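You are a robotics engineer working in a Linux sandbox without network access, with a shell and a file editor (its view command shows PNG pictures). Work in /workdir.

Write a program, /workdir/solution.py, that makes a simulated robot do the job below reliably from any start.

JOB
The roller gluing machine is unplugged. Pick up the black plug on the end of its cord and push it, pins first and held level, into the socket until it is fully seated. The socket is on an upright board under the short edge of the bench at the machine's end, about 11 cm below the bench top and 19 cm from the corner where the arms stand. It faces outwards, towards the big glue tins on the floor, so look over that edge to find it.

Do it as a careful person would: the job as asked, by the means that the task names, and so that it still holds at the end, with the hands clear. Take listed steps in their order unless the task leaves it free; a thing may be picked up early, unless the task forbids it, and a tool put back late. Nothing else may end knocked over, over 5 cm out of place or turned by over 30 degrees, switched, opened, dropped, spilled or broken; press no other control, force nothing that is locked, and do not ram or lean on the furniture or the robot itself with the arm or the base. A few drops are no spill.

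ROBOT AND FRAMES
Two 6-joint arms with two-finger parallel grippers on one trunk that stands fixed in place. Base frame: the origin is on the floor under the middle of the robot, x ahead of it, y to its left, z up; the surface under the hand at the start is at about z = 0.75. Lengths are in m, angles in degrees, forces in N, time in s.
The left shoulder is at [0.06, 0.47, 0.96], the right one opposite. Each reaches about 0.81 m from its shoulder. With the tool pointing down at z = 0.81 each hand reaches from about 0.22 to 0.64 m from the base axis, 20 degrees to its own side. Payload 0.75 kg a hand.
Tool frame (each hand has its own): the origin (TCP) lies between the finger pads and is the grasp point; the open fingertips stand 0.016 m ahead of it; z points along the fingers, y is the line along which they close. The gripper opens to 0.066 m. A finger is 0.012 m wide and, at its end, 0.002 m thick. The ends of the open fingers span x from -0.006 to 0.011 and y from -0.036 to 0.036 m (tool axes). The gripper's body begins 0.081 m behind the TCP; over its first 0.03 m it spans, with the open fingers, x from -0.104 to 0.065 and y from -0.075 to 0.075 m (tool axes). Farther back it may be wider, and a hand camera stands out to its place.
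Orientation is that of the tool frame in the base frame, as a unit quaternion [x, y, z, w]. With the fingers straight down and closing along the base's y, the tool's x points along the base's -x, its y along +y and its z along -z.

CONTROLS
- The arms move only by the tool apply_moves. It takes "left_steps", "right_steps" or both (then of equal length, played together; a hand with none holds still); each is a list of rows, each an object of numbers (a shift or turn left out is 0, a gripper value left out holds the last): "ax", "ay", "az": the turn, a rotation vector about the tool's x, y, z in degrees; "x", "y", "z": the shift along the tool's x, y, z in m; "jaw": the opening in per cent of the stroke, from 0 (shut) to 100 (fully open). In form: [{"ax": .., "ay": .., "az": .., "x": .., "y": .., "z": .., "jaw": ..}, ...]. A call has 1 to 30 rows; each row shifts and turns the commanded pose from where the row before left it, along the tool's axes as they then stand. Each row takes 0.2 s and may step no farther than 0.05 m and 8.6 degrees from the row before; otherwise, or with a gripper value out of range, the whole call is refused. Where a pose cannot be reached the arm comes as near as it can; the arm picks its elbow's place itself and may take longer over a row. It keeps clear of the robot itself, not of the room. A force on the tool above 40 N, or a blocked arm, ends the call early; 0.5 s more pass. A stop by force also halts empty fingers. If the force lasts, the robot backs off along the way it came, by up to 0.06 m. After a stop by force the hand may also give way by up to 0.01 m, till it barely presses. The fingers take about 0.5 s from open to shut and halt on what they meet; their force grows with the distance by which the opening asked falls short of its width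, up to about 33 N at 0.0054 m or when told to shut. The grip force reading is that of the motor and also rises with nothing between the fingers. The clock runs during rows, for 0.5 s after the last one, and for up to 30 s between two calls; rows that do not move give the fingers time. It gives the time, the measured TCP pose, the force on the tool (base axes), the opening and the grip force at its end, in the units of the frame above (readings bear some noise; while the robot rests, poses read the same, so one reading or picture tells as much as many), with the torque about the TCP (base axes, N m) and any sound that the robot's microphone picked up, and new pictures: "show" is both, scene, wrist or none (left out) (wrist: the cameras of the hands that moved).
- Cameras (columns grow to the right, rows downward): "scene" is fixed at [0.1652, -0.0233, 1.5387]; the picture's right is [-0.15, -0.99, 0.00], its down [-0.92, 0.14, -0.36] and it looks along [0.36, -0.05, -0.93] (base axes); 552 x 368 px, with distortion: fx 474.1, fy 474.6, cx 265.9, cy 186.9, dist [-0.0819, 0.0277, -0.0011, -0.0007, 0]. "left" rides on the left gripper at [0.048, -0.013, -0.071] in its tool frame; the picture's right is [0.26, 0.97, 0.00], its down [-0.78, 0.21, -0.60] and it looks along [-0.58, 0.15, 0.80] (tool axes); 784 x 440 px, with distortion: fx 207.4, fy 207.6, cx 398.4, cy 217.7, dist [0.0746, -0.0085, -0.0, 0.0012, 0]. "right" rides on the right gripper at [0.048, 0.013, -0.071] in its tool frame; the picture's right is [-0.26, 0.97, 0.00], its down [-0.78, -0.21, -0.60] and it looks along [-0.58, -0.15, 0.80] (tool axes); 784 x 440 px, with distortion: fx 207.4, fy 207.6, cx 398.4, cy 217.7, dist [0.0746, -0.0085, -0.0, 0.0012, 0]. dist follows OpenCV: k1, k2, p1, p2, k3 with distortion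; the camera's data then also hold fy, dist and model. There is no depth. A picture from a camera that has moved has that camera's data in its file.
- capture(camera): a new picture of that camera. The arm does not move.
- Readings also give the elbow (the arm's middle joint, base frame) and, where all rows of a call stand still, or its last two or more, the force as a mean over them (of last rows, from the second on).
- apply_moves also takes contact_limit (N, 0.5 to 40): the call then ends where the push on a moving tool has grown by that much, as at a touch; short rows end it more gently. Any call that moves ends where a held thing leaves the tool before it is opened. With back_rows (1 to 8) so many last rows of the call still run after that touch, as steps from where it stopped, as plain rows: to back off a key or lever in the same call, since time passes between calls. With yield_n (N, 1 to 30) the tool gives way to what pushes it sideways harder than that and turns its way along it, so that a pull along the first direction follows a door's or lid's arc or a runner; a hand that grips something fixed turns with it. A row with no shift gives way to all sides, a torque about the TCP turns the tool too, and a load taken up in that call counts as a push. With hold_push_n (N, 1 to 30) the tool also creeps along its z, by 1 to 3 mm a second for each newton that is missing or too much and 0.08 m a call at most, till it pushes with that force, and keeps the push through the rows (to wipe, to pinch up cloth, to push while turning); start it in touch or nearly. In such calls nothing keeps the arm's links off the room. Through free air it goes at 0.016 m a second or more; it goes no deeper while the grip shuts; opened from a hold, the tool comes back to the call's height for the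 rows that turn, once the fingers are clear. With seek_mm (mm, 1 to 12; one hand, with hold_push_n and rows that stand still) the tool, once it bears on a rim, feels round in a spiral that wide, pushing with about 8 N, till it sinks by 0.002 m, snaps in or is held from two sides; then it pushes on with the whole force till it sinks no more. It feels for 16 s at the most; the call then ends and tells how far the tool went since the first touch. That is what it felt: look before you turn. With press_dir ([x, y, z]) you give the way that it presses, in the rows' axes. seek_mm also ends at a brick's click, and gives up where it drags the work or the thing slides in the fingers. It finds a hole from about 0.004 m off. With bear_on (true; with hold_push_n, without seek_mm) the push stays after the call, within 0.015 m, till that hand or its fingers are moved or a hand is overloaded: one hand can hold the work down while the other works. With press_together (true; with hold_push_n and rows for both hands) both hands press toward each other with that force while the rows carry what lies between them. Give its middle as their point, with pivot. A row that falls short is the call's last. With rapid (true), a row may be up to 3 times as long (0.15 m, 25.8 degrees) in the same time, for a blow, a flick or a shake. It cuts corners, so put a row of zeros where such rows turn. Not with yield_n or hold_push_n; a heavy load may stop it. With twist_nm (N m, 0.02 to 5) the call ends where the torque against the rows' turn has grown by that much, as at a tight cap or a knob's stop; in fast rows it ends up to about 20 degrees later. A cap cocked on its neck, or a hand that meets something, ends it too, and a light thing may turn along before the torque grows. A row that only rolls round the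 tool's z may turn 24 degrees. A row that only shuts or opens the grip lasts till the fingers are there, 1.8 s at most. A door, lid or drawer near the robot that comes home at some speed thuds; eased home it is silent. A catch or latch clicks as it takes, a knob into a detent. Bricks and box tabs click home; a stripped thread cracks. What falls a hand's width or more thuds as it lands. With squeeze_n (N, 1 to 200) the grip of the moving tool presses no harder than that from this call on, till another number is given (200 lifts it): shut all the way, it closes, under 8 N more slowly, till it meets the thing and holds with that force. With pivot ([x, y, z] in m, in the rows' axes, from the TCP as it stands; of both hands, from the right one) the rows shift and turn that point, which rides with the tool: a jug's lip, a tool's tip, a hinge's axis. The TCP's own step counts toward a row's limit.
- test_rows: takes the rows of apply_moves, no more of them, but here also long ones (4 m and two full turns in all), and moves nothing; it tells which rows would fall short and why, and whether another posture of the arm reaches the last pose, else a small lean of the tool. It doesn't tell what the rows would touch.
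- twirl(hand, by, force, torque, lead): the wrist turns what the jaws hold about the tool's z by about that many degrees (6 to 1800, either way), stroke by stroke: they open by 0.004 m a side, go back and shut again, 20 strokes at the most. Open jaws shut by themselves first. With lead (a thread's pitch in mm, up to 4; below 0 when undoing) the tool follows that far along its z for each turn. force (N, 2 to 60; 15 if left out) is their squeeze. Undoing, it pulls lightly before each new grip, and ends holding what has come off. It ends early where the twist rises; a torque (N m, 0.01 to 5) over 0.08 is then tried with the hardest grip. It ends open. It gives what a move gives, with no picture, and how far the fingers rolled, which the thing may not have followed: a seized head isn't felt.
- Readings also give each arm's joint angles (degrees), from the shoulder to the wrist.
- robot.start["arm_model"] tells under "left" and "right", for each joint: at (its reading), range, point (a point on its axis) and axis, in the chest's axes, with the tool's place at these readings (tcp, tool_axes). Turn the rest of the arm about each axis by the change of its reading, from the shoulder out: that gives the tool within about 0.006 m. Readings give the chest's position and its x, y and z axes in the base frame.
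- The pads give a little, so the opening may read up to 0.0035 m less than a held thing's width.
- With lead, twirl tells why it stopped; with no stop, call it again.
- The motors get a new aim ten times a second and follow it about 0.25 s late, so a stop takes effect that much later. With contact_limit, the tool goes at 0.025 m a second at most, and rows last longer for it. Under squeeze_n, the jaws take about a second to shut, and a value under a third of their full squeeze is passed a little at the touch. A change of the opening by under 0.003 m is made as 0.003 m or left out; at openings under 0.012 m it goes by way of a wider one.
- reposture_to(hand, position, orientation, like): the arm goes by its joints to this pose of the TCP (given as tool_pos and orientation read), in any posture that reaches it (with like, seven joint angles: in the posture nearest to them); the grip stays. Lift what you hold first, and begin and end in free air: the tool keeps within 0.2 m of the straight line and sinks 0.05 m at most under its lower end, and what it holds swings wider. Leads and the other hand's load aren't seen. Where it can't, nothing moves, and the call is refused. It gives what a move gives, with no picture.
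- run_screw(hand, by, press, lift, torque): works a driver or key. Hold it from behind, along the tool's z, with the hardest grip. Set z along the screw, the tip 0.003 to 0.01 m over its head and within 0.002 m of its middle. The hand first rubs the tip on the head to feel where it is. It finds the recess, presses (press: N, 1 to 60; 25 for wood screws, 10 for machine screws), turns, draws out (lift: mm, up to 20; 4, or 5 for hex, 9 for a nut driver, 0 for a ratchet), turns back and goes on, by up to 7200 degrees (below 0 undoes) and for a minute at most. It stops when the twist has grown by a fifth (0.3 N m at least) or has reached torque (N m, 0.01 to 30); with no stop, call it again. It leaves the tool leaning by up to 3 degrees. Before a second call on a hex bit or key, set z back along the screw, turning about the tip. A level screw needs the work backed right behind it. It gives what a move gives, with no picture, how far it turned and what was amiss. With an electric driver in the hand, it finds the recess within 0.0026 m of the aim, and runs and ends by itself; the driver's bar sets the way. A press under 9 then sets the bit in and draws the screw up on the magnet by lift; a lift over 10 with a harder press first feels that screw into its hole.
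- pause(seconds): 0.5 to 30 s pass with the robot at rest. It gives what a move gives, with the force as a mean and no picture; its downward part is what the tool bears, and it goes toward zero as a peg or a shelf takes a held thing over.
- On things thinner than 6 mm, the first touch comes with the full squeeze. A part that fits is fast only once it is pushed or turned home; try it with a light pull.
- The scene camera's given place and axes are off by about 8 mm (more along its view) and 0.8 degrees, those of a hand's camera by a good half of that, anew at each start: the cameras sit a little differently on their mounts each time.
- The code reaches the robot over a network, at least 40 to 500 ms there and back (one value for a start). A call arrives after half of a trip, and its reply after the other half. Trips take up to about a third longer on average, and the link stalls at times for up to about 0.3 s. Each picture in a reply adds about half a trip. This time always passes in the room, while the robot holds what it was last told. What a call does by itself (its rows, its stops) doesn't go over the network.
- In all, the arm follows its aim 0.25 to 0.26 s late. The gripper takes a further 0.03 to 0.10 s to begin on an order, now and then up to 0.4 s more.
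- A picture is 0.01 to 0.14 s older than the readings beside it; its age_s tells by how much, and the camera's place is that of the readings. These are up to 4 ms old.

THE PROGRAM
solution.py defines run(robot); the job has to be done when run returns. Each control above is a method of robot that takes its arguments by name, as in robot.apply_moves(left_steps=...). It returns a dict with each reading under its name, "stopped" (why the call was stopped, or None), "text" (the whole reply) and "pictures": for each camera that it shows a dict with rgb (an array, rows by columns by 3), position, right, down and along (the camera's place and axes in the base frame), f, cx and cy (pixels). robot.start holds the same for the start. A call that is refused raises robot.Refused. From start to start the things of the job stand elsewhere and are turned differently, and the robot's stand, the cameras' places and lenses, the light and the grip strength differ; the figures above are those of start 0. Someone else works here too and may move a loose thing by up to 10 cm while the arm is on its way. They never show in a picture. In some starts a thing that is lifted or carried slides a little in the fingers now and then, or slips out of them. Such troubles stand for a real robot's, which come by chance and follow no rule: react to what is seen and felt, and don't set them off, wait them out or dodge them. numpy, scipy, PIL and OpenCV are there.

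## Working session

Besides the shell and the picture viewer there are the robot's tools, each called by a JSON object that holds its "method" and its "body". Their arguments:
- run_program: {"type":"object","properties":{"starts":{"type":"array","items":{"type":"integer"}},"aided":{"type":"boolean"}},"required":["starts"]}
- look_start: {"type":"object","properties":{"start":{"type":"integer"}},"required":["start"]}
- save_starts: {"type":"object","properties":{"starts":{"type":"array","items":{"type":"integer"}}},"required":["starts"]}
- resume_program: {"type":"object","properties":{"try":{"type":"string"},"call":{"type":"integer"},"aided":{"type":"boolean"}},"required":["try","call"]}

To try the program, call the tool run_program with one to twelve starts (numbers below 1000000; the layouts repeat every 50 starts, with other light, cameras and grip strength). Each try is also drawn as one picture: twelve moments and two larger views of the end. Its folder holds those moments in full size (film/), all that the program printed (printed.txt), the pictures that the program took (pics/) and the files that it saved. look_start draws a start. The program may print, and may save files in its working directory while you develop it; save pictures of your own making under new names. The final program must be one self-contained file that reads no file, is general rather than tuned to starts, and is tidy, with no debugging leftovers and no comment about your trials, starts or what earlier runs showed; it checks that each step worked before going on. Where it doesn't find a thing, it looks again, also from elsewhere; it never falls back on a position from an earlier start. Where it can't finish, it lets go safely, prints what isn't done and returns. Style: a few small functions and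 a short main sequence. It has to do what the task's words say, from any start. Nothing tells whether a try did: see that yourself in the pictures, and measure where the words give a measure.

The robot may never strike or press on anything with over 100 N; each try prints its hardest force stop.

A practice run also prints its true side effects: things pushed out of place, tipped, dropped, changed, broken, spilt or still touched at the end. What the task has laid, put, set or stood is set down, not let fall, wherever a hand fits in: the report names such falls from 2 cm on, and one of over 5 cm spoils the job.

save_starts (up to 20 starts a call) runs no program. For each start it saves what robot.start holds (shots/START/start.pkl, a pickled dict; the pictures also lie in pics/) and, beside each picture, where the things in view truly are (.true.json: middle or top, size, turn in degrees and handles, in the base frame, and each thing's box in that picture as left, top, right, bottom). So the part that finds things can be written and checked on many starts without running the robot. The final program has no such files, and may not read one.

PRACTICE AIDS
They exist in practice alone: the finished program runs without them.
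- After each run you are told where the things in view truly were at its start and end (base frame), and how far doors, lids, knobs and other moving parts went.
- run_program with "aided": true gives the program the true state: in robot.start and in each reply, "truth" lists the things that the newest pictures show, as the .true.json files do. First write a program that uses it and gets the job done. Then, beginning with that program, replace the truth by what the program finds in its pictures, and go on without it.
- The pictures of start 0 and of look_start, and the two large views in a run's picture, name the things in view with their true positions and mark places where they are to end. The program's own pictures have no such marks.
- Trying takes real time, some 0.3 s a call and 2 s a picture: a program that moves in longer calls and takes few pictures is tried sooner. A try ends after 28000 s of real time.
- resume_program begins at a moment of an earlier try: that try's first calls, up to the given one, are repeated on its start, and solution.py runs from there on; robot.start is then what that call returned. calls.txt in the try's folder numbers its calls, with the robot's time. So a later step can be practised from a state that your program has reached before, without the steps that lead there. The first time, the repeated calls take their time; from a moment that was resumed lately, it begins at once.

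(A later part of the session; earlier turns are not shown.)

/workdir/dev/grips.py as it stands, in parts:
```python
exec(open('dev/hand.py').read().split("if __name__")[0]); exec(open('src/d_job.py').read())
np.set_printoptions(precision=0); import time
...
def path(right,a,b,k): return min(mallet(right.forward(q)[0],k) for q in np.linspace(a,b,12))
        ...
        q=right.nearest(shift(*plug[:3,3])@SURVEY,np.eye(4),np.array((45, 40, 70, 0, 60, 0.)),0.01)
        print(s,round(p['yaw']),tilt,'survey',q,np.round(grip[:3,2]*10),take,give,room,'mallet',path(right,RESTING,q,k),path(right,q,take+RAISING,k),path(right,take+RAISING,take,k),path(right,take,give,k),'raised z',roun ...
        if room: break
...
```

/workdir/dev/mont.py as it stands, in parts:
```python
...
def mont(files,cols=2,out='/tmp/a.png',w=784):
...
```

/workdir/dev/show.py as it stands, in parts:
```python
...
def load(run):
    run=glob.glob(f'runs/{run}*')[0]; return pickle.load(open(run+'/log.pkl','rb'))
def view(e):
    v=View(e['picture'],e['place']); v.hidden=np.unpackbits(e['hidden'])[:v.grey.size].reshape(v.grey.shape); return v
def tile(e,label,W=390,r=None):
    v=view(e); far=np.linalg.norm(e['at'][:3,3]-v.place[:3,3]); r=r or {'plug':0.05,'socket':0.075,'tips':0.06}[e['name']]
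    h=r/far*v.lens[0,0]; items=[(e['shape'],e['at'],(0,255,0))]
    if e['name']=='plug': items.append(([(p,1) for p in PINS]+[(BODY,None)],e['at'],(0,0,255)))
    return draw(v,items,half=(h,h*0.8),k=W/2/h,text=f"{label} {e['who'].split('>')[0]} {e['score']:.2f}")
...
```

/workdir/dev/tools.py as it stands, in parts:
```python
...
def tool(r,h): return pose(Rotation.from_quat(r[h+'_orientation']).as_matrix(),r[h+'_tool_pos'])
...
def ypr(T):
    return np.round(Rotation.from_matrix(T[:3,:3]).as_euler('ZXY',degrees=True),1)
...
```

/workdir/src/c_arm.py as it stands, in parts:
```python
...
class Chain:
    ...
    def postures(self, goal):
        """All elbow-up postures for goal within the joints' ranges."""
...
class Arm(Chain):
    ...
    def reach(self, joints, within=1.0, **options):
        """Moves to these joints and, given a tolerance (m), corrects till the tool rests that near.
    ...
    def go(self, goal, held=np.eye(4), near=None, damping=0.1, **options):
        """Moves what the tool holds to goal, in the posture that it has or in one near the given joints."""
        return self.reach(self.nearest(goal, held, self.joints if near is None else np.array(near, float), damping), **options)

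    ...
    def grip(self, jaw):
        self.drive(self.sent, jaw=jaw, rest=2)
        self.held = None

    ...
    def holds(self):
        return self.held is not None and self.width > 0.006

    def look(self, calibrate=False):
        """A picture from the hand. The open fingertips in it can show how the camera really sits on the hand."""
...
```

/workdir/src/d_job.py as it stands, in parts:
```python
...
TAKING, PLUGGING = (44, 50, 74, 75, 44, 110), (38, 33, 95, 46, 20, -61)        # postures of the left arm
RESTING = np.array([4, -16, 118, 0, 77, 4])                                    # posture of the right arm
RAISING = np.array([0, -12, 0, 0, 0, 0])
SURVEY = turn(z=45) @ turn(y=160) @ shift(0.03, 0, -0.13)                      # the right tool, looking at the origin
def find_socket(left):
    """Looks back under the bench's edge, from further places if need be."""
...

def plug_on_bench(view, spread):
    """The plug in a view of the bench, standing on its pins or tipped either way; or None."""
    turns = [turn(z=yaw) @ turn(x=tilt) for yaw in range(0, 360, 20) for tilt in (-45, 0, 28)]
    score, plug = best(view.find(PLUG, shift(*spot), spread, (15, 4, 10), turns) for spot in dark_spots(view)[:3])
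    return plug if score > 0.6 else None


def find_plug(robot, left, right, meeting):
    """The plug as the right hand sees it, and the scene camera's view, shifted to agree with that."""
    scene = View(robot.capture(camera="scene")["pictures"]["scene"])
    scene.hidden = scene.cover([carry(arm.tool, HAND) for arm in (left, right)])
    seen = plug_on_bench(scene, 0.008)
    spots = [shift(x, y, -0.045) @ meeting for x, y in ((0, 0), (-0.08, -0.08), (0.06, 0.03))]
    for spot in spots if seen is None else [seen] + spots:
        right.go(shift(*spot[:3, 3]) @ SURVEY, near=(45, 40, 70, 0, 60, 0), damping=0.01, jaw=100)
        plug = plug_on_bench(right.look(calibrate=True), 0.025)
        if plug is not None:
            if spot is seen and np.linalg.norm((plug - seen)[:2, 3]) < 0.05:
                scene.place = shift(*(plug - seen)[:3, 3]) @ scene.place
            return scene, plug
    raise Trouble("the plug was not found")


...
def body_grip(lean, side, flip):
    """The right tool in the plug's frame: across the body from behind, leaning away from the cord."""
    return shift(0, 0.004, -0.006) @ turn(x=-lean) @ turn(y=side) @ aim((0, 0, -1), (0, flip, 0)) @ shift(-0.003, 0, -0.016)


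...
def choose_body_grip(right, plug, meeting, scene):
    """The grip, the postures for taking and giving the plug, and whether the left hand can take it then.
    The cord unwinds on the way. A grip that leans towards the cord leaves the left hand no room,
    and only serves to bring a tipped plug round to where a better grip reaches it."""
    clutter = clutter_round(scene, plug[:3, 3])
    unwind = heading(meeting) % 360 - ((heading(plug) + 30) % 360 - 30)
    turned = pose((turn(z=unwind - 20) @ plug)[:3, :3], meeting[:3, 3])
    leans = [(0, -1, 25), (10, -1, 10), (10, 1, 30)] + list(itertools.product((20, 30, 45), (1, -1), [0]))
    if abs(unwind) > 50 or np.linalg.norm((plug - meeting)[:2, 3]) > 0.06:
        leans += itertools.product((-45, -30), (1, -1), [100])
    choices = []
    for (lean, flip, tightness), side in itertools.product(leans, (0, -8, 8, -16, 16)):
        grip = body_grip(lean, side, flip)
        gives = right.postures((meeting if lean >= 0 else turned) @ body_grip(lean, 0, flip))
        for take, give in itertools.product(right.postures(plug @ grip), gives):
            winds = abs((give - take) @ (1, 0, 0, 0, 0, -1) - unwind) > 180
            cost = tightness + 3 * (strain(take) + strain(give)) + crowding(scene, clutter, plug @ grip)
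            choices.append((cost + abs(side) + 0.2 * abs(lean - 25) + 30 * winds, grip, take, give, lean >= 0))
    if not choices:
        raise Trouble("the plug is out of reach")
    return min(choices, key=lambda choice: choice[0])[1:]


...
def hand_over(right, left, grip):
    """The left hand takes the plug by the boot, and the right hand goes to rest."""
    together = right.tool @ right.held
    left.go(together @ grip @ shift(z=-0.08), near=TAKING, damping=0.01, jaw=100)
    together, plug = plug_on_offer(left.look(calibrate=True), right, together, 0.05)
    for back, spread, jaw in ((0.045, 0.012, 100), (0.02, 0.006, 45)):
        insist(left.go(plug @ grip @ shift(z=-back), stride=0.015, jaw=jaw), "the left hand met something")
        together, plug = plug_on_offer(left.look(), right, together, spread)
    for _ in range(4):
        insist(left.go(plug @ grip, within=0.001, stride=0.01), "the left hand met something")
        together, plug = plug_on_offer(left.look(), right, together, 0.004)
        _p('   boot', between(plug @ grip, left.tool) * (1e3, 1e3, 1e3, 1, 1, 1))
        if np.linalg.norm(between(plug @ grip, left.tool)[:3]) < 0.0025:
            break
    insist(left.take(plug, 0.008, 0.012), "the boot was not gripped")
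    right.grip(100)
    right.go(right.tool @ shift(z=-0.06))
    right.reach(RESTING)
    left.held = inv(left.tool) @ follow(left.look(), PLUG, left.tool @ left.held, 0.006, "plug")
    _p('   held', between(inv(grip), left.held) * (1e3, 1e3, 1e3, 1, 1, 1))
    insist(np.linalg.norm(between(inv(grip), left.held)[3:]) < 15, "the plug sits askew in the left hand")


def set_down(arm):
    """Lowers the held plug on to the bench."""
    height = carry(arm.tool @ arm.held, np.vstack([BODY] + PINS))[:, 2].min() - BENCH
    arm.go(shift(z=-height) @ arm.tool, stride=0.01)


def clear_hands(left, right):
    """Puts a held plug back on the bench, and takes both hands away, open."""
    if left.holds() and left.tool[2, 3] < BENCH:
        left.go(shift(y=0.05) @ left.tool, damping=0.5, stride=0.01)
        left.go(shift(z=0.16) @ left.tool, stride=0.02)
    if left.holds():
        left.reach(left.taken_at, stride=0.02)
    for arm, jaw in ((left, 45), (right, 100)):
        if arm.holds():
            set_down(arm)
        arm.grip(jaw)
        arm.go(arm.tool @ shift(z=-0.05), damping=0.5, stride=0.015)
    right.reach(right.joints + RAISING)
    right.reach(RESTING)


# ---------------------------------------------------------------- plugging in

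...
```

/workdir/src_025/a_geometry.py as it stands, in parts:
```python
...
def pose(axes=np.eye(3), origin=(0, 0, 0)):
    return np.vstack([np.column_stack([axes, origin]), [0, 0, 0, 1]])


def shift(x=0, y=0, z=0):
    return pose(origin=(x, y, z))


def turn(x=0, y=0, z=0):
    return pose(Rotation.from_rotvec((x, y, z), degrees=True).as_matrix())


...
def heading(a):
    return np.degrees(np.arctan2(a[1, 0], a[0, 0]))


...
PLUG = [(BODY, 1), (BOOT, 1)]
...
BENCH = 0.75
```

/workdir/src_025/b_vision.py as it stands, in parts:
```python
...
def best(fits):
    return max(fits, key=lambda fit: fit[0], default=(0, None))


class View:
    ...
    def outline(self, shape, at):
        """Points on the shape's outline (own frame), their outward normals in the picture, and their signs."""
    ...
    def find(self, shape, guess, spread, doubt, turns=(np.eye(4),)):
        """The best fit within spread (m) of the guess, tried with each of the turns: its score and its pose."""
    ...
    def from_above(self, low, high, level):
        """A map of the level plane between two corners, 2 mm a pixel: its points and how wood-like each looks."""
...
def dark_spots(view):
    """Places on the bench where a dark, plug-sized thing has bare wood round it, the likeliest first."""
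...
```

```bash
cd /workdir && grep -v '^  c' runs/026_start6/debug.txt | cut -c1-230 | head -24; cat dev/show.py | head -40
```

```text
c3 t8 #0 find_socket>look tips 0.76 at [452.7 170.  746.7] [  95.5   32.9 -113.2] d [ 1.1  1.4 -1.5 -0.2  0.   0.2] (0.2s) 
c3 t8 #1 find_socket>best socket 0.90 at [485.2   5.  647.9] [-178.2  -88.1 -178.5] d [-0.9  1.2 -2.9 -1.9 -0.2 -0.1] (0.1s) 
c3 t8 #2 find_socket>best socket 0.90 at [485.2   4.7 647.7] [-178.2  -88.2 -178.4] d [ 0.4 -5.5  6.6 -1.8 -0.2 -0.1] (0.1s) 
c3 t8 #3 find_socket>best socket 0.90 at [485.2   4.8 647.8] [-178.1  -88.1 -178.3] d [  3.3 -11.7  17.3  -1.9  -0.2  -0.1] (0.1s) 
c4 t8 #4 fetch_and_start>find_plug>plug_on_bench>best plug 0.76 at [485.9 -84.9 775.3] [97.8 25.6  1. ] d [-0.1  1.1  0.3 18.2 22.6 96.2] (0.1s) T[482. -89. 771.] y101.0 t0
c4 t8 #5 fetch_and_start>find_plug>plug_on_bench>best plug 0.31 at [245.7  90.2 779.4] [-45.7   2.    0.3] d [-12.3 -13.8   4.4   2.   -0.5 -45.7] (0.1s) T[482. -89. 771.] y101.0 t0
c6 t13 #6 fetch_and_start>find_plug>look tips 0.70 at [ 436.3 -141.5  887.9] [ 44.7  -0.1 159.9] d [ 0.6 -5.9 -1.5  0.1 -0.   0. ] (0.2s) 
c6 t13 #7 fetch_and_start>find_plug>plug_on_bench>best plug 0.60 at [485.3 -93.  767.4] [104.1   8.4   0.5] d [  9.3   5.   -7.6   5.4   8.  103.9] (1.1s) T[482. -89. 771.] y101.0 t0
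c6 t13 #8 fetch_and_start>find_plug>plug_on_bench>best plug 0.37 at [ 565.5 -231.6  783.5] [124.8  22.1  -2.5] d [ -0.5   2.4   8.5  15.2  22.5 122.4] (0.7s) T[482. -89. 771.] y101.0 t0
c6 t13 #9 fetch_and_start>find_plug>plug_on_bench>best plug 0.68 at [ 595.5 -114.9  788.1] [121.   28.6  -2.8] d [ -2.5 -14.9  13.1  19.8  28.3 117.4] (0.4s) T[482. -89. 771.] y101.0 t0
grip [ 0.  13.2  7.4] [ 0.  -0.7 -0.7] [33.1 58.5 45.7  1.6 59.4  3.1] [  29.1   38.1   91.3   57.5   54.4 -112.9] True
c9 t20 #10 fetch_and_start>pick_up>look tips 0.80 at [ 590.  -124.4  851. ] [ 29.8   2.5 163.5] d [ 1.3 -5.7 -1.7  0.1 -0.  -0. ] (0.3s) 
c9 t20 #11 fetch_and_start>pick_up>follow plug 0.45 at [ 616.5 -114.   798.5] [120.3  25.3 -10.6] d [ -9.2 -11.3  18.4  -3.3  -8.1  -0.3] (0.1s) T[482. -89. 771.] y101.0 t0
c9 t20 #12 fetch_and_start>pick_up>follow plug 0.54 at [ 607.6 -117.3  815.3] [123.2  11.5 -16.8] d [ -6.9   4.9  28.6 -16.5 -13.2   4.9] (1.6s) T[482. -89. 771.] y101.0 t0
TROUBLE the plug is not where it should be
c17 t34 #13 fetch_and_start>find_socket>look tips 0.76 at [451.  167.8 747.2] [  95.5   32.9 -113.2] d [ 1.3  1.6 -1.4 -0.2  0.1  0.3] (0.3s) 
c17 t34 #14 fetch_and_start>find_socket>best socket 0.89 at [485.2   5.2 647.6] [-178.6  -88.1 -179. ] d [-0.8  1.4 -2.7 -1.9 -0.4 -0. ] (0.1s) 
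c17 t34 #15 fetch_and_start>find_socket>best socket 0.89 at [485.2   5.  647.5] [-178.8  -88.2 -179.2] d [ 0.5 -5.3  7.  -1.8 -0.4 -0. ] (0.1s) 
c17 t34 #16 fetch_and_start>find_socket>best socket 0.89 at [485.2   5.  647.5] [-179.5  -88.3 -179.8] d [  1.9 -12.8  16.6  -1.7  -0.4  -0. ] (0.1s) 
c18 t34 #17 fetch_and_start>find_plug>plug_on_bench>best plug 0.76 at [486.  -84.9 775.7] [98.  25.   0.6] d [-0.   1.1  0.7 18.1 21.8 96.4] (0.1s) T[482. -89. 771.] y101.0 t0
c18 t34 #18 fetch_and_start>find_plug>plug_on_bench>best plug 0.30 at [260.1 104.8 775.7] [ 95.2 -40.9  -3.5] d [  0.1   0.8   0.7 -28.2 -36.4  91.9] (0.1s) T[482. -89. 771.] y101.0 t0
c18 t34 #19 fetch_and_start>find_plug>plug_on_bench>best plug 0.36 at [394.3  34.3 775.2] [-87.9   0.6  -0.4] d [  4.3  -9.7   0.2   0.1  -0.8 -87.9] (0.1s) T[482. -89. 771.] y101.0 t0
c20 t40 #20 fetch_and_start>find_plug>look tips 0.69 at [ 437.5 -141.5  888.1] [ 44.9   0.1 159.9] d [ 1.  -5.4 -1.3  0.1 -0.   0. ] (0.3s) 
c20 t40 #21 fetch_and_start>find_plug>plug_on_bench>best plug 0.60 at [486.5 -91.7 765.6] [104.2   7.5  -0.3] d [ 12.5   6.3  -9.4   5.6   6.6 104.1] (1.3s) T[482. -89. 771.] y101.0 t0
exec(open('dev/tools.py').read())
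def load(run):
    run=glob.glob(f'runs/{run}*')[0]; return pickle.load(open(run+'/log.pkl','rb'))
def view(e):
    v=View(e['picture'],e['place']); v.hidden=np.unpackbits(e['hidden'])[:v.grey.size].reshape(v.grey.shape); return v
def tile(e,label,W=390,r=None):
    v=view(e); far=np.linalg.norm(e['at'][:3,3]-v.place[:3,3]); r=r or {'plug':0.05,'socket':0.075,'tips':0.06}[e['name']]
    h=r/far*v.lens[0,0]; items=[(e['shape'],e['at'],(0,255,0))]
    if e['name']=='plug': items.append(([(p,1) for p in PINS]+[(BODY,None)],e['at'],(0,0,255)))
    return draw(v,items,half=(h,h*0.8),k=W/2/h,text=f"{label} {e['who'].split('>')[0]} {e['score']:.2f}")
if __name__=='__main__':
    I=[]
    for a in sys.argv[2:]:
        run,_,sel=a.partition(':'); L=load(run)
        idx=[i for i,e in enumerate(L) if (not sel and e['name']!='tips') or any(s and (s==str(i) or s==str(i-len(L)) or (not s.lstrip('-').isdigit() and s in e['who'] and e['name']!='tips')) for s in sel.split(','))]
        I+=[tile(L[i],f'{run[-3:]}#{i}',1950//int(sys.argv[1])) for i in idx]
    mont(I,int(sys.argv[1]),w=1950//int(sys.argv[1]))
```

```bash
cd /workdir && cat dev/tools.py; python dev/show.py 4 026_start6:4,7,9,11 && cp /tmp/a.png /tmp/b.png; python - <<'EOF'
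exec(open('dev/show.py').read().split("if __name__")[0])
L=load('026_start6'); import cv2
a=cv2.resize(np.uint8(L[7]['picture']['rgb'])[...,::-1],None,fx=2.0,fy=2.0,interpolation=cv2.INTER_CUBIC)
b=cv2.imread('/tmp/b.png'); b=cv2.resize(b,(a.shape[1],int(b.shape[0]*a.shape[1]/b.shape[1])))
cv2.imwrite('/tmp/a.png',np.vstack([a,b]))
EOF
```

```text
import glob,json,pickle,sys
exec(open('src/a_geometry.py').read()); exec(open('src/b_vision.py').read())
sys.path.insert(0,'dev'); from mont import mont
np.set_printoptions(precision=4,suppress=True,linewidth=200)
def tool(r,h): return pose(Rotation.from_quat(r[h+'_orientation']).as_matrix(),r[h+'_tool_pos'])
def truth(r,name='roller gluing machine plug'):
    for t in r.get('truth') or []:
        if t['name']==name: return t
def draw(v,items,centre=None,half=(70,55),k=4,text='',gamma=0.7):
    """items: (shape,at,hidden,colour)"""
    if centre is None: centre=v.pixels([items[0][1][:3,3]])[0]
    M=np.float32([[k,0,k*(half[0]-centre[0])],[0,k,k*(half[1]-centre[1])]])
    im=cv2.warpAffine(v.rgb[...,::-1],M,(int(2*half[0]*k),int(2*half[1]*k)),flags=cv2.INTER_CUBIC)
    im=np.ascontiguousarray((255*(np.clip(im,0,255)/255)**gamma).astype('u1'))
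    for shape,at,col in items:
        P,n,s=v.outline(shape,at)
        if len(P):
            for u in v.pixels(carry(at,P))@M[:,:2].T+M[:,2]: cv2.circle(im,(int(round(u[0]*8)),int(round(u[1]*8))),6,col,-1,cv2.LINE_AA,3)
    cv2.putText(im,text,(4,14),0,0.45,(0,255,255),1); return im
def ypr(T):
    return np.round(Rotation.from_matrix(T[:3,:3]).as_euler('ZXY',degrees=True),1)
exec(open('src/c_arm.py').read())
```

View /tmp/a.png

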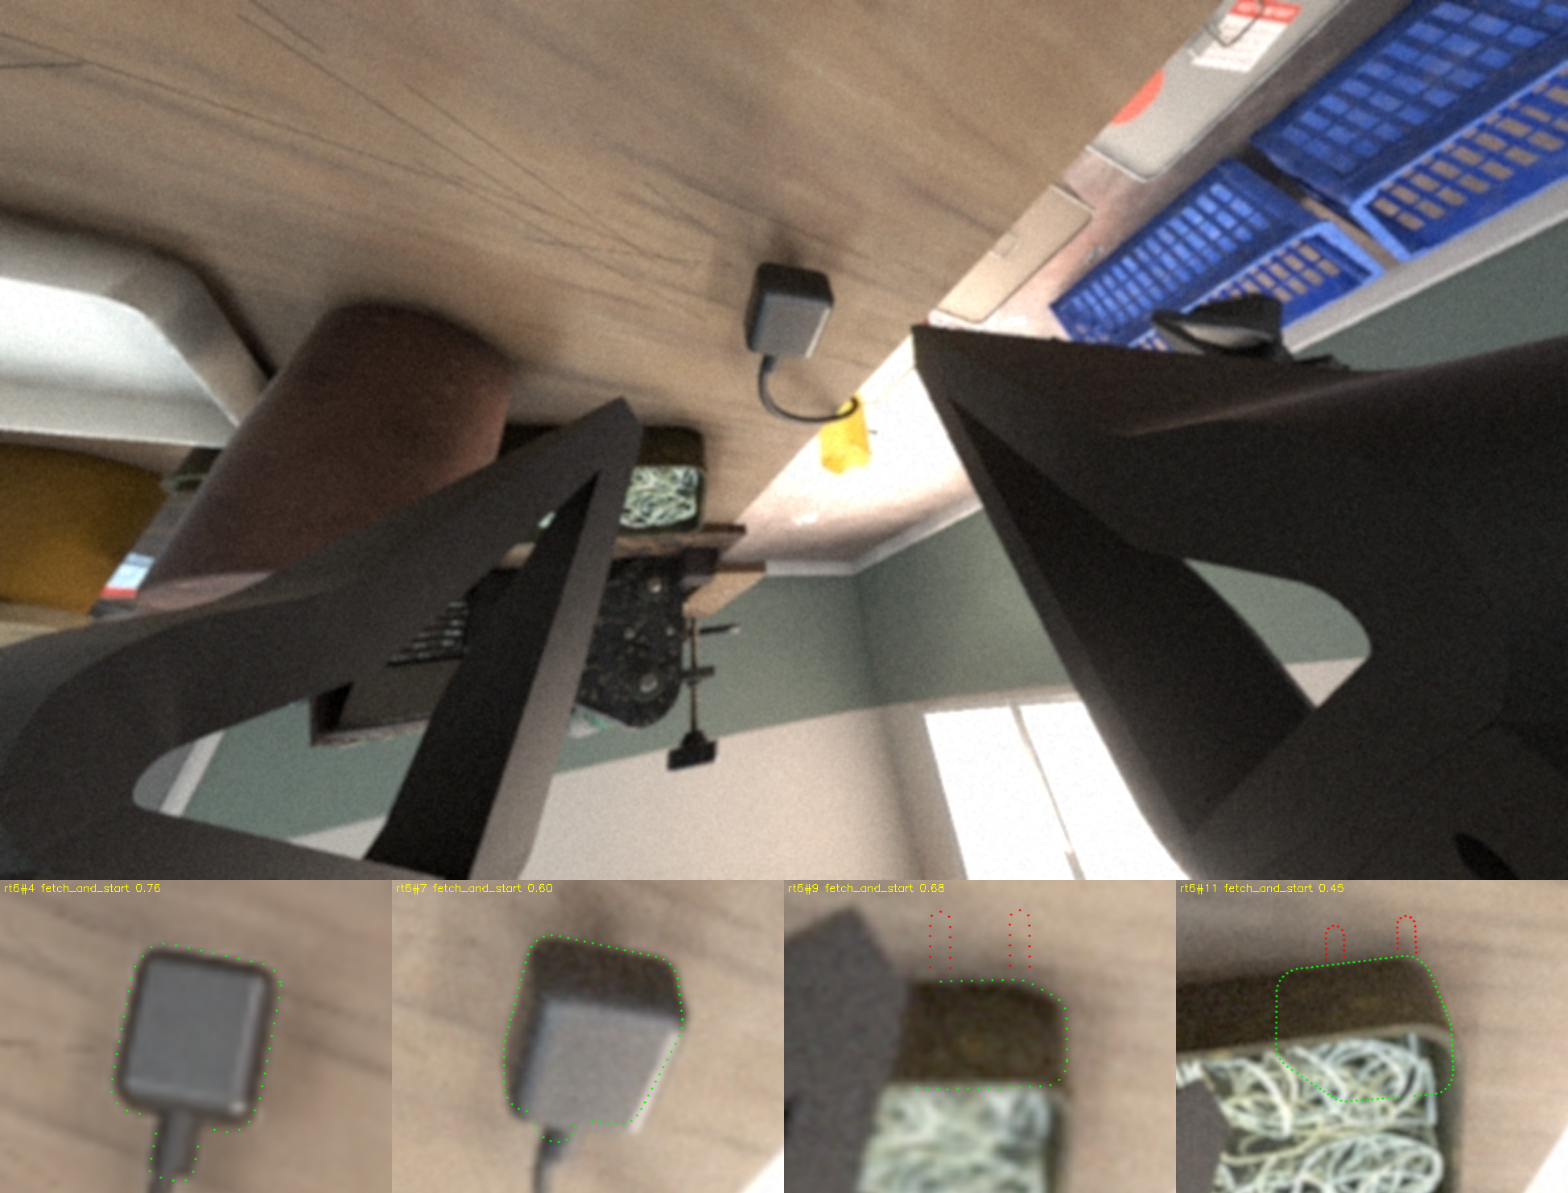

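```bash
cd /workdir && cat > dev/spots.py <<'EOF'
exec(open('dev/show.py').read().split("if __name__")[0])
import os
def spot_scores(view):
    points, woody = view.from_above((0.15, -0.5), (0.75, 0.22), BENCH + 0.025)
    def round_about(radius):
        angles = np.linspace(0, 2 * np.pi, 24, endpoint=False)
        steps = np.int32(np.round(radius * np.column_stack([np.cos(angles), np.sin(angles)])))
        return np.sort([np.roll(woody, step, (0, 1)) for step in steps], axis=0)
    score = np.nan_to_num(round_about(21)[7] - np.maximum(round_about(6)[20], round_about(2)[20]))
    score[np.isnan(round_about(21)[17])] = 0
    score = cv2.GaussianBlur(score, (0, 0), 2)
    peaks = (score == cv2.dilate(score, np.ones((31, 31)))) & (score > 0.15)
    return np.sort(score[peaks])[::-1]
for run in sorted(sum([glob.glob(f'runs/{a}_*') for a in sys.argv[1:]],[])):
    if not os.path.exists(run+'/log.pkl'): continue
    L=pickle.load(open(run+'/log.pkl','rb')); calls={}
    for i,e in enumerate(L):
        if 'plug_on_bench' in e['who']: calls.setdefault(e['call'],[]).append((i,e))
    for c,es in list(calls.items())[:4]:
        v=view(es[0][1]); ss=spot_scores(v); t=es[0][1]['truth'].get('roller gluing machine plug')
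        print(run[5:],'scene' if v.size[0]<600 else 'hand ',' | '.join(f"#{i} {'*' if t and np.linalg.norm(e['at'][:2,3]-t['centre'][:2])<0.03 else ' '}fit {e['score']:.2f} spot {s:.2f} n{len(v.outline(PLUG,e['at'])[0])}" for (i,e),s in zip(es,ss)))
EOF
python dev/spots.py 025 026
```

```text
025_start10 scene #4 *fit 0.74 spot 0.98 n42 | #5  fit 0.34 spot 0.37 n40 | #6  fit 0.37 spot 0.32 n37
025_start10 hand  #8 *fit 0.83 spot 0.94 n100 | #9  fit 0.53 spot 0.86 n94 | #10  fit 0.22 spot 0.39 n127
025_start13 scene #4 *fit 0.77 spot 0.94 n49 | #5  fit 0.28 spot 0.23 n27
025_start13 hand  #7 *fit 0.77 spot 0.71 n80 | #8  fit 0.63 spot 0.33 n32 | #9  fit 0.51 spot 0.20 n82
025_start2 scene #4 *fit 0.77 spot 0.96 n46 | #5  fit 0.32 spot 0.42 n36 | #6  fit 0.31 spot 0.40 n36
025_start2 hand  #8 *fit 0.78 spot 0.87 n84 | #9  fit 0.49 spot 0.31 n58 | #10  fit 0.32 spot 0.20 n99
025_start2 scene #30 *fit 0.59 spot 0.85 n47 | #31  fit 0.38 spot 0.46 n31 | #32  fit 0.40 spot 0.39 n45
025_start2 hand  #34  fit 0.36 spot 0.23 n79 | #35  fit 0.29 spot 0.22 n103 | #36  fit 0.12 spot 0.20 n127
025_start3 scene #4 *fit 0.73 spot 0.88 n42 | #5  fit 0.32 spot 0.39 n49 | #6  fit 0.31 spot 0.25 n50
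025_start3 hand  #8 *fit 0.37 spot 0.91 n81 | #9  fit 0.33 spot 0.29 n108
025_start3 hand  #11 *fit 0.64 spot 0.90 n47 | #12  fit 0.33 spot 0.24 n84
025_start3 scene #22 *fit 0.75 spot 0.94 n43 | #23  fit 0.35 spot 0.41 n48 | #24  fit 0.34 spot 0.27 n50
025_start7 scene #4 *fit 0.73 spot 0.77 n40 | #5  fit 0.38 spot 0.23 n39 | #6  fit 0.47 spot 0.22 n39
025_start7 hand  #8 *fit 0.78 spot 0.85 n62 | #9  fit 0.55 spot 0.41 n50 | #10  fit 0.55 spot 0.37 n48
025_start7 scene #125 *fit 0.72 spot 1.06 n39 | #126  fit 0.43 spot 0.24 n39 | #127  fit 0.47 spot 0.23 n36
025_start7 hand  #129 *fit 0.51 spot 0.73 n74 | #130  fit 0.27 spot 0.30 n42 | #131  fit 0.42 spot 0.26 n61
025_start8 scene #4 *fit 0.70 spot 1.02 n33 | #5  fit 0.20 spot 0.37 n51 | #6  fit 0.37 spot 0.36 n44
025_start8 hand  #8 *fit 0.42 spot 0.92 n67 | #9  fit 0.37 spot 0.39 n84 | #10  fit 0.30 spot 0.20 n83
025_start8 hand  #12 *fit 0.40 spot 0.87 n62 | #13  fit 0.55 spot 0.51 n35
025_start8 hand  #15 *fit 0.62 spot 0.43 n42 | #16  fit 0.53 spot 0.32 n31 | #17  fit 0.35 spot 0.27 n164
026_start11 scene #4 *fit 0.77 spot 0.85 n42 | #5  fit 0.21 spot 0.69 n43 | #6  fit 0.20 spot 0.52 n47
026_start11 hand  #8 *fit 0.80 spot 1.09 n71 | #9  fit 0.51 spot 0.38 n44 | #10  fit 0.41 spot 0.29 n99
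026_start14 scene #4 *fit 0.75 spot 0.72 n47 | #5  fit 0.20 spot 0.65 n55 | #6  fit 0.46 spot 0.22 n31
026_start14 hand  #8 *fit 0.78 spot 0.79 n78 | #9  fit 0.33 spot 0.27 n34 | #10  fit 0.27 spot 0.24 n45
026_start15 scene #4 *fit 0.75 spot 0.95 n47 | #5  fit 0.31 spot 0.26 n41 | #6  fit 0.10 spot 0.25 n40
026_start15 hand  #8 *fit 0.77 spot 0.73 n94 | #9  fit 0.47 spot 0.31 n47 | #10  fit 0.38 spot 0.23 n98
026_start2 scene #4 *fit 0.73 spot 0.96 n46 | #5  fit 0.35 spot 0.42 n40 | #6  fit 0.31 spot 0.40 n36
026_start2 hand  #8 *fit 0.79 spot 0.87 n84 | #9  fit 0.43 spot 0.34 n61 | #10  fit 0.30 spot 0.19 n102
026_start6 scene #4 *fit 0.76 spot 0.89 n52 | #5  fit 0.31 spot 0.20 n48
026_start6 hand  #7 *fit 0.60 spot 0.59 n76 | #8  fit 0.37 spot 0.30 n104 | #9  fit 0.68 spot 0.19 n36
026_start6 scene #17 *fit 0.76 spot 0.88 n52 | #18  fit 0.30 spot 0.20 n37 | #19  fit 0.36 spot 0.15 n51
026_start6 hand  #21 *fit 0.60 spot 0.59 n76 | #22  fit 0.38 spot 0.29 n105 | #23  fit 0.69 spot 0.22 n37
026_start7 scene #4 *fit 0.69 spot 0.77 n40 | #5  fit 0.37 spot 0.24 n32 | #6  fit 0.45 spot 0.22 n37
026_start7 hand  #8 *fit 0.79 spot 0.87 n62 | #9  fit 0.55 spot 0.44 n26 | #10  fit 0.58 spot 0.38 n48
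```

```bash
cd /workdir && python dev/show.py 6 025_start3:4,8,11,22 025_start8:4,8,12,15 025_start7:125,129 025_start2:30,34; grep -v '^  c' runs/025_start3/debug.txt | grep -v ' tips \| socket ' | cut -c1-210 | head -30
```

```text
c4 t8 #4 fetch_and_start>find_plug>plug_on_bench>best plug 0.73 at [465.9 -61.6 774.7] [-56.4 -46.6   0.9] d [  1.9   2.4  -0.3 -42.3  23.7 -53.5] (0.1s) T[443. -60. 766.] y-55.0 t45
c4 t8 #5 fetch_and_start>find_plug>plug_on_bench>best plug 0.32 at [712.5  71.9 771. ] [143.3   8.9   0.1] d [ -7.5  -0.1  -4.    3.6  11.1 142.9] (0.1s) T[443. -60. 766.] y-55.0 t45
c4 t8 #6 fetch_and_start>find_plug>plug_on_bench>best plug 0.31 at [648.4  69.8 773.7] [-102.5   -2.     0.3] d [  -5.6    5.8   -1.3   -1.2    2.  -102.5] (0.1s) T[443. -60. 766.] y-55.0 t45
c6 t15 #8 fetch_and_start>find_plug>plug_on_bench>best plug 0.37 at [436.9 -65.9 761.7] [-149.   41.    4.] d [   0.9    6.1  -13.3   19.4  -50.9 -139.4] (1.3s) T[443. -60. 766.] y-55.0 t45
c6 t15 #9 fetch_and_start>find_plug>plug_on_bench>best plug 0.33 at [ 554.8 -227.4  789.8] [119.8  20.5  -4.8] d [-11.2  -3.4  14.8  17.4  18.5 117.3] (0.8s) T[443. -60. 766.] y-55.0 t45
c8 t19 #11 fetch_and_start>find_plug>plug_on_bench>best plug 0.64 at [458.3 -48.  747.6] [-62.3 -44.   -5.5] d [ 24.3  22.  -27.4 -42.2  19.1 -56.9] (0.8s) T[443. -60. 766.] y-55.0 t45
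c8 t19 #12 fetch_and_start>find_plug>plug_on_bench>best plug 0.33 at [ 558.2 -238.2  785.3] [160.6  35.    0.6] d [ -1.8 -10.2  10.3   7.4  48.7 154. ] (0.5s) T[443. -60. 766.] y-55.0 t45
grip [ 4.4 -4.8  7. ] [-0.3  0.7 -0.7] [42.3 59.7 51.5 12.8 66.3  5.6] [ 45.   44.   66.8   2.6  72.4 139. ] False
c11 t26 #14 fetch_and_start>pick_up>follow plug 0.77 at [449.3 -60.1 768.7] [-54.3 -47.1  -2.7] d [  7.2 -24.4   5.1  -2.6  -2.9   5.7] (0.1s) T[443. -60. 766.] y-55.0 t45
c13 t29 #16 fetch_and_start>pick_up>follow plug 0.74 at [448.7 -59.1 768.4] [-54.5 -47.   -3.2] d [-1.2  0.2 -0.1  0.1 -0.4 -0.1] (0.1s) T[443. -60. 766.] y-55.0 t45
c18 t39 #17 fetch_and_start>pick_up>follow plug 0.69 at [422.6 -92.2 821.6] [163.2 -39.2 -15.2] d [ 2.5 -2.8  2.   3.3  7.5  3.9] (0.1s) T[421. -81. 816.] y171.0 t43
TROUBLE the plug had to be turned round first
c28 t56 #22 fetch_and_start>find_plug>plug_on_bench>best plug 0.75 at [447.8 -89.3 774.6] [-89.9 -47.3  -5.6] d [  1.8   0.7  -0.4 -40.8  32.6 -82. ] (0.1s) T[423. -83. 766.] y-89.0 t45
c28 t56 #23 fetch_and_start>find_plug>plug_on_bench>best plug 0.35 at [712.6  69.1 772.2] [174.5 -48.7  -4.2] d [ -5.4  -2.9  -2.8   2.4 -73.1 160.9] (0.1s) T[423. -83. 766.] y-89.0 t45
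c28 t56 #24 fetch_and_start>find_plug>plug_on_bench>best plug 0.34 at [653.6  69.2 774.3] [-104.8   -2.5    0.1] d [  -2.4    5.2   -0.7   -1.7    2.3 -104.8] (0.1s) T[423. -83. 766.] y-89.0 t45
c30 t62 #26 fetch_and_start>find_plug>plug_on_bench>best plug 0.71 at [430.  -87.1 763.9] [-88.8 -46.7  -4.8] d [ 12.   12.9 -11.1 -40.   32.2 -81.4] (1.3s) T[423. -83. 766.] y-89.0 t45
c30 t62 #27 fetch_and_start>find_plug>plug_on_bench>best plug 0.34 at [ 544.2 -232.2  797.6] [160.9  16.9   1.9] d [-15.8  -4.2  22.6   1.3  24.1 159.5] (0.5s) T[423. -83. 766.] y-89.0 t45
grip [ 4.4 -6.3  5.8] [-0.3  0.5 -0.8] [  38.3   53.6   62.2   20.9   71.9 -151.5] [ 40.8  36.   83.5  17.8  51.9 -53.8] False
c33 t72 #29 fetch_and_start>pick_up>follow plug 0.75 at [427.3 -86.2 767.4] [-87.3 -46.9   3.7] d [-0.9 -4.4  0.5 -0.2  7.4  1. ] (0.2s) T[423. -83. 766.] y-89.0 t45
c35 t75 #31 fetch_and_start>pick_up>follow plug 0.67 at [426.7 -84.8 769.2] [-89.4 -45.5  -3.4] d [-1.5 -1.7  0.8  1.5 -5.6 -1.5] (0.1s) T[423. -83. 766.] y-89.0 t45
c40 t84 #32 fetch_and_start>pick_up>follow plug 0.74 at [423.3 -96.  825.1] [168.6 -44.  -20. ] d [ 1.7 -0.8  2.3  2.8  0.9  4.4] (0.1s) T[423. -89. 822.] y179.0 t49
TROUBLE the plug had to be turned round first
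c50 t100 #37 fetch_and_start>find_plug>plug_on_bench>best plug 0.74 at [448.9 -96.7 774.5] [-90.6 -48.   -6. ] d [  0.9   1.3  -0.5 -41.5  33.1 -82.2] (0.1s) T[425. -90. 766.] y-90.0 t45
c50 t100 #38 fetch_and_start>find_plug>plug_on_bench>best plug 0.36 at [713.3  69.1 772.6] [173.8 -47.8  -4.7] d [ -2.7  -2.9  -2.4   2.7 -71.6 161. ] (0.1s) T[425. -90. 766.] y-90.0 t45
c50 t100 #39 fetch_and_start>find_plug>plug_on_bench>best plug 0.33 at [651.8  69.3 773. ] [ 98.3 -48.7  -1.4] d [ -8.2   5.3  -2.  -34.8 -42.5  92.3] (0.1s) T[425. -90. 766.] y-90.0 t45
c52 t106 #41 fetch_and_start>find_plug>plug_on_bench>best plug 0.71 at [431.3 -94.9 763.5] [-89.6 -46.3  -5.2] d [ 11.3  13.1 -11.5 -39.9  32.  -82.1] (1.3s) T[425. -90. 766.] y-90.0 t45
c52 t106 #42 fetch_and_start>find_plug>plug_on_bench>best plug 0.33 at [ 562.  -239.9  782. ] [156.7  34.6   2.7] d [  2.   -9.9   7.    6.1  47.7 151.1] (0.6s) T[425. -90. 766.] y-90.0 t45
grip [ 2.2 -6.5  6.2] [-0.1  0.5 -0.9] [  40.2   56.3   55.8   13.5   78.8 -146.3] [ 40.8  36.3  83.   17.6  52.6 -53.5] False
c55 t116 #44 fetch_and_start>pick_up>follow plug 0.82 at [430.3 -94.9 769. ] [-89.6 -45.5  -2.9] d [ 0.3 -4.7  3.1  0.8  2.3 -0. ] (0.2s) T[425. -90. 766.] y-90.0 t45
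c57 t119 #46 fetch_and_start>pick_up>follow plug 0.82 at [430.2 -93.9 770. ] [-89.6 -43.5  -1. ] d [-1.  -0.7  0.7  2.   2.  -0.1] (0.1s) T[425. -90. 766.] y-90.0 t45
```

View /tmp/a.png

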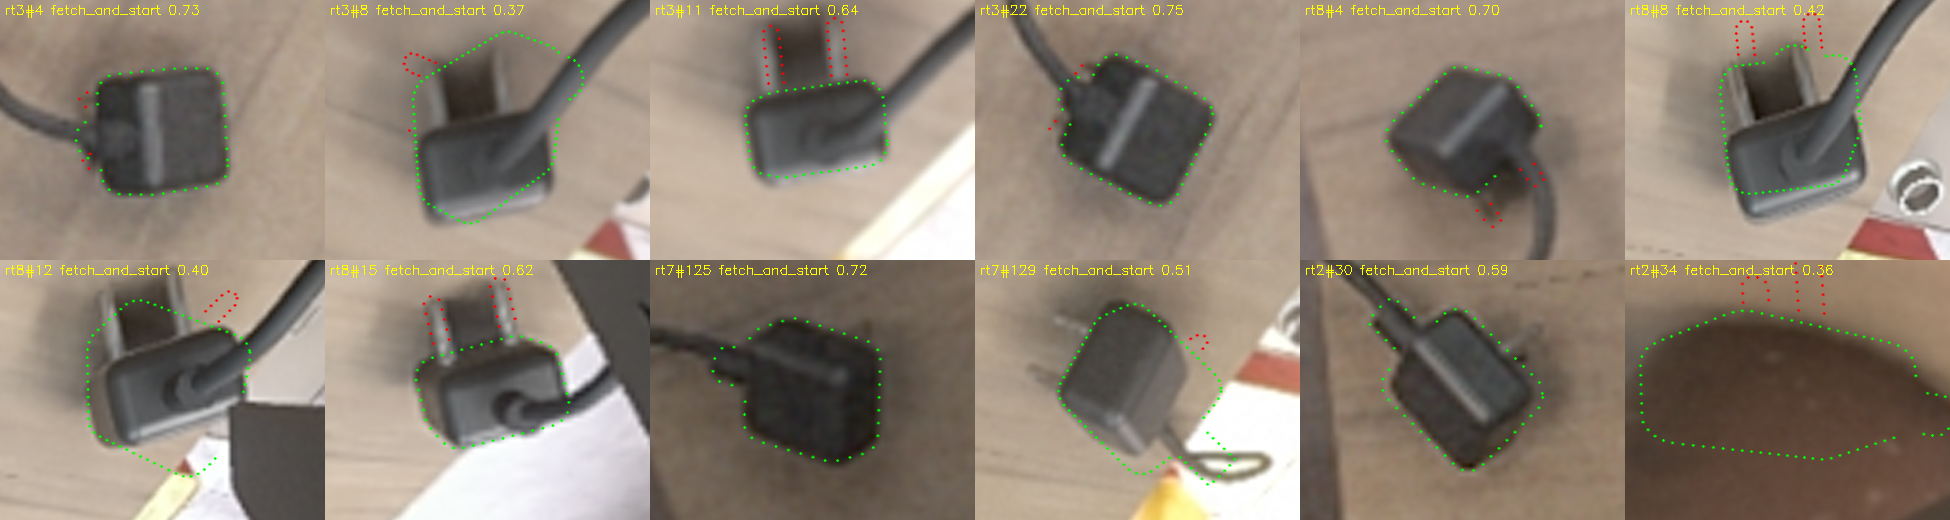

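```bash
cd /workdir && cat > /tmp/t.py <<'EOF'
exec(open('dev/show.py').read().split("if __name__")[0])
I=[]
for run,pairs in (('025_start3',[(4,8),(4,11)]),('025_start8',[(4,8),(4,12),(4,15)]),('026_start6',[(4,7)])):
    L=load(run)
    for a,b in pairs:
        v=view(L[b]); seen=L[a]['at']; spot=dark_spots(v)[0]
        t=L[b]['truth']['roller gluing machine plug']
        tr=shift(*t['centre'])@turn(z=t['yaw'])@turn(x=-45 if t['tilt']>40 else t['tilt'])@shift(z=0.0095)
        print(run,b,'spot',spot*1000,'true',tr[:3,3]*1000,'seen',seen[:3,3]*1000)
        for name,g,sp in (('seen',seen,0.03),('seen@spot',pose(seen[:3,:3],spot),0.025),('true',tr,0.012)):
            s,at=v.find(PLUG,g,sp,(8,8,8)); print('   ',name,round(s,2),at[:3,3]*1000,ypr(at))
            I.append(tile(dict(L[b],at=at,score=s),f'{run[-3:]}#{b} {name}',216))
mont(I,9,w=216)
EOF
python /tmp/t.py
```

```text
025_start3 8 spot [436. -72. 775.] true [448.5027 -56.147  772.7175] seen [465.921  -61.5881 774.6609]
    seen 0.62 [449.7243 -58.1124 753.5418] [-63.3 -58.1 -10.5]
    seen@spot 0.65 [446.7872 -61.9382 766.3554] [-52.8 -47.4  -0.7]
    true 0.65 [446.7235 -61.9582 766.5106] [-52.6 -47.2  -0.8]
025_start3 11 spot [434. -70. 775.] true [448.5027 -56.147  772.7175] seen [465.921  -61.5881 774.6609]
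    seen 0.67 [458.9631 -47.2731 745.8472] [-64.6 -43.6  -8.9]
    seen@spot 0.67 [457.5898 -48.6881 747.9066] [-64.2 -43.4  -8.6]
    true 0.63 [454.6421 -51.7777 752.6752] [-60.4 -41.8  -6.8]
025_start8 8 spot [392. -54. 775.] true [401.4346 -37.0515 772.7175] seen [413.4303 -42.3094 775.6632]
    seen 0.71 [402.5755 -43.9846 766.5569] [-54.7 -49.3  -9.4]
    seen@spot 0.41 [394.7793 -50.3228 764.2017] [-54.9 -34.9  -2.4]
    true 0.72 [403.3335 -42.9141 765.359 ] [-53.  -47.4  -8. ]
025_start8 12 spot [382. -62. 775.] true [401.4346 -37.0515 772.7175] seen [413.4303 -42.3094 775.6632]
    seen 0.68 [395.2019 -42.816  756.2577] [-59.2 -46.1 -12.8]
    seen@spot 0.68 [395.2263 -42.9641 756.5491] [-57.5 -46.1 -11.5]
    true 0.69 [394.9526 -43.5548 757.322 ] [-55.4 -45.9 -10.3]
025_start8 15 spot [364. -74. 775.] true [401.4346 -37.0515 772.7175] seen [413.4303 -42.3094 775.6632]
    seen 0.61 [383.9744 -35.4921 755.9038] [-55.5 -46.   -5.2]
    seen@spot 0.6 [380.6877 -40.0851 759.6421] [-52.3 -44.9  -2.9]
    true 0.64 [383.5582 -35.8137 756.3508] [-53.5 -45.4  -5.5]
026_start6 7 spot [476. -98. 775.] true [482.  -89.  780.5] seen [485.9337 -84.9175 775.2527]
    seen 0.6 [483.799  -93.8135 769.5727] [102.8  11.9   3.2]
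    seen@spot 0.6 [483.7735 -93.8152 769.557 ] [102.8  12.    3.4]
    true 0.61 [486.6625 -92.1962 765.8997] [101.4  -2.7   6.1]
```

View /tmp/a.png

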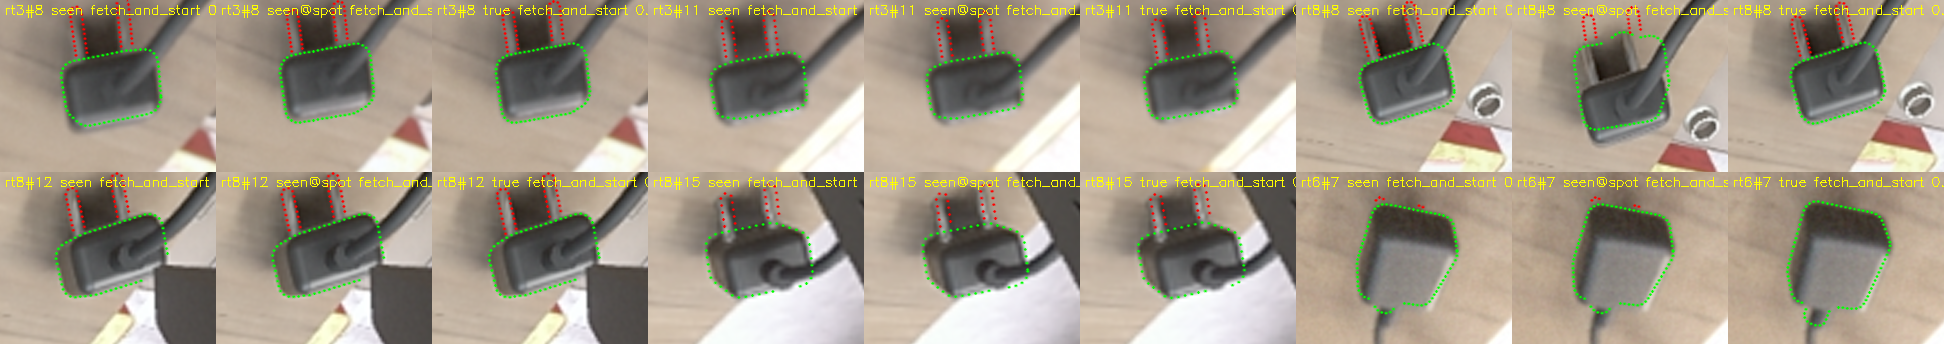

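```bash
cd /workdir && python - <<'EOF'
p='src/b_vision.py'; s=open(p).read()
s=s.replace("& (score > 0.15)","& (score > 0.4)")
open(p,'w').write(s)
p='src/d_job.py'; s=open(p).read()
def sub(a,b):
    global s
    assert s.count(a)==1,a
    s=s.replace(a,b)
sub('''RESTING = np.array([4, -16, 118, 0, 77, 4])                                    # posture of the right arm
''','''RESTING = {"left": np.array([53, 23, 67, 0, 91, 53]), "right": np.array([4, -16, 118, 0, 77, 4])}
''')
sub('''def plug_on_bench(view, spread):
    """The plug in a view of the bench, standing on its pins or tipped either way; or None."""
    turns = [turn(z=yaw) @ turn(x=tilt) for yaw in range(0, 360, 20) for tilt in (-45, 0, 28)]
    score, plug = best(view.find(PLUG, shift(*spot), spread, (15, 4, 10), turns) for spot in dark_spots(view)[:3])
    return plug if score > 0.6 else None
''','''def plug_on_bench(view, spread, expected=None):
    """The plug in a view of the bench, as expected, or standing on its pins or tipped either way; or None."""
    turns = [turn(z=yaw) @ turn(x=tilt) for yaw in range(0, 360, 20) for tilt in (-45, 0, 28)]
    fits = [view.find(PLUG, shift(*spot), spread, (15, 4, 10), turns) for spot in dark_spots(view)[:3]]
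    if expected is not None:
        fits.append(view.find(PLUG, expected, 0.03, (8, 8, 8)))
    score, plug = best(fits)
    return plug if score > 0.55 else None
''')
sub("plug_on_bench(right.look(calibrate=True), 0.025)","plug_on_bench(right.look(calibrate=True), 0.025, seen)")
sub('''    unwind = heading(meeting) % 360 - ((heading(plug) + 30) % 360 - 30)
    turned = pose((turn(z=unwind - 20) @ plug)[:3, :3], meeting[:3, 3])
''','''    standing = shift(-0.04, 0.01, 0) @ pose(origin=meeting[:3, 3]) @ turn(z=45) @ turn(x=10)
''')
sub('''    if abs(unwind) > 50 or np.linalg.norm((plug - meeting)[:2, 3]) > 0.06:
        leans += itertools.product((-45, -30), (1, -1), [100])
''','''    leans += itertools.product((-45, -30), (1, -1), [100])
''')
sub('''        gives = right.postures((meeting if lean >= 0 else turned) @ body_grip(lean, 0, flip))
        for take, give in itertools.product(right.postures(plug @ grip), gives):
''','''        goal = meeting if lean >= 0 else standing
        unwind = (heading(goal) + 70) % 360 - (heading(plug) + 70) % 360
        for take, give in itertools.product(right.postures(plug @ grip), right.postures(goal @ body_grip(lean, 0, flip))):
''')
sub('''    right.go(right.tool @ shift(z=-0.06))
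    right.reach(RESTING)
''','''    right.go(right.tool @ shift(z=-0.06))
    right.reach(RESTING["right"])
''')
old=s[s.index('def clear_hands('):s.index('# ---------------------------------------------------------------- plugging in')]
sub(old,'''def clear_hands(left, right):
    """Puts a held plug back on the bench, and takes both hands up and away, open."""
    if left.tool[2, 3] < BENCH:
        left.go(shift(y=0.05) @ left.tool, damping=0.5, stride=0.01)
        left.go(shift(z=0.16) @ left.tool, stride=0.02)
    if left.holds():
        left.reach(left.taken_at, stride=0.02)
    for arm, jaw in ((left, 45), (right, 100)):
        if arm.holds():
            set_down(arm)
        arm.grip(jaw)
        arm.go(arm.tool @ shift(z=-0.05), damping=0.5, stride=0.015)
        arm.reach(arm.joints + RAISING)
        arm.reach(RESTING[arm.side])


''')
sub('''            clear_hands(left, right)
            socket = find_socket(left)
''','''            clear_hands(left, right)
            socket = find_socket(left)
''')
sub("        right.reach(RESTING)\n        socket",'        right.reach(RESTING["right"])\n        socket')
open(p,'w').write(s)
EOF
sed -i 's/path(right,RESTING,q,k)/path(right,RESTING["right"],q,k)/' dev/grips.py
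./build.sh; python dev/grips.py 3 8 4 9 19 20 0
```

```text
3 -55 -45 survey [47. 21. 98. -1. 41.  3.] [ 0.  7. -7.] [47. 57. 51.  0. 72. 12.] [  30.   49.   76.   53.   81. -127.] False mallet 127 156 124 66 raised z 904
3 -55 -45 survey [ 52.  10. 115.  -4.  35.   9.] [ 0. -3. -9.] [ 54.  42.  80. -11.  60. 105.] [ 38.  35.  85.  23.  54. -80.] True mallet 178 193 146 101 raised z 893
8 -54 -45 survey [ 54.  19. 102.  -5.  40.  12.] [ 0.  7. -7.] [52. 53. 59.  0. 68. 16.] [  30.   49.   76.   53.   81. -127.] False mallet 153 202 168 66 raised z 901
8 -54 -45 survey [ 52.  10. 115.  -4.  35.   9.] [ 1. -3. -9.] [ 55.  38.  89. -15.  48. 109.] [ 38.  35.  85.  23.  54. -80.] True mallet 178 195 150 101 raised z 892
4 -125 1 survey [42. 28. 84.  1. 47. -4.] [ -1.  -2. -10.] [38. 65. 34. 11. 76. 71.] [ 45.  43.  68.  10.  63. 116.] True mallet 77 79 -7 -7 raised z 921
9 -85 6 survey [ 33.  21.  96.   6.  43. -16.] [  0.  -2. -10.] [35. 63. 37.  2. 83. 29.] [ 33.  39.  77.  11.  61. 103.] True mallet 127 118 82 55 raised z 914
19 -99 4 survey [ 45.  11. 112.  -0.  37.   0.] [ 0. -3. -9.] [  40.   51.   62.   12.   78. -135.] [ 38.  35.  85.  23.  54. -80.] True mallet 155 127 91 91 raised z 901
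20 -84 30 survey [ 64.   5. 121. -11.  35.  26.] [ 0. -7. -7.] [  53.   42.   79.   12.   69. -139.] [  32.   31.  105.   63.   49. -119.] True mallet 167 189 166 60 raised z 891
0 -4 21 survey [ 43.  19. 100.   1.  41.  -3.] [ 0. -5. -9.] [ 46.  61.  41.  -6.  85. 140.] [ 31.  42.  75.  34.  58. -92.] True mallet 166 170 141 81 raised z 911
```

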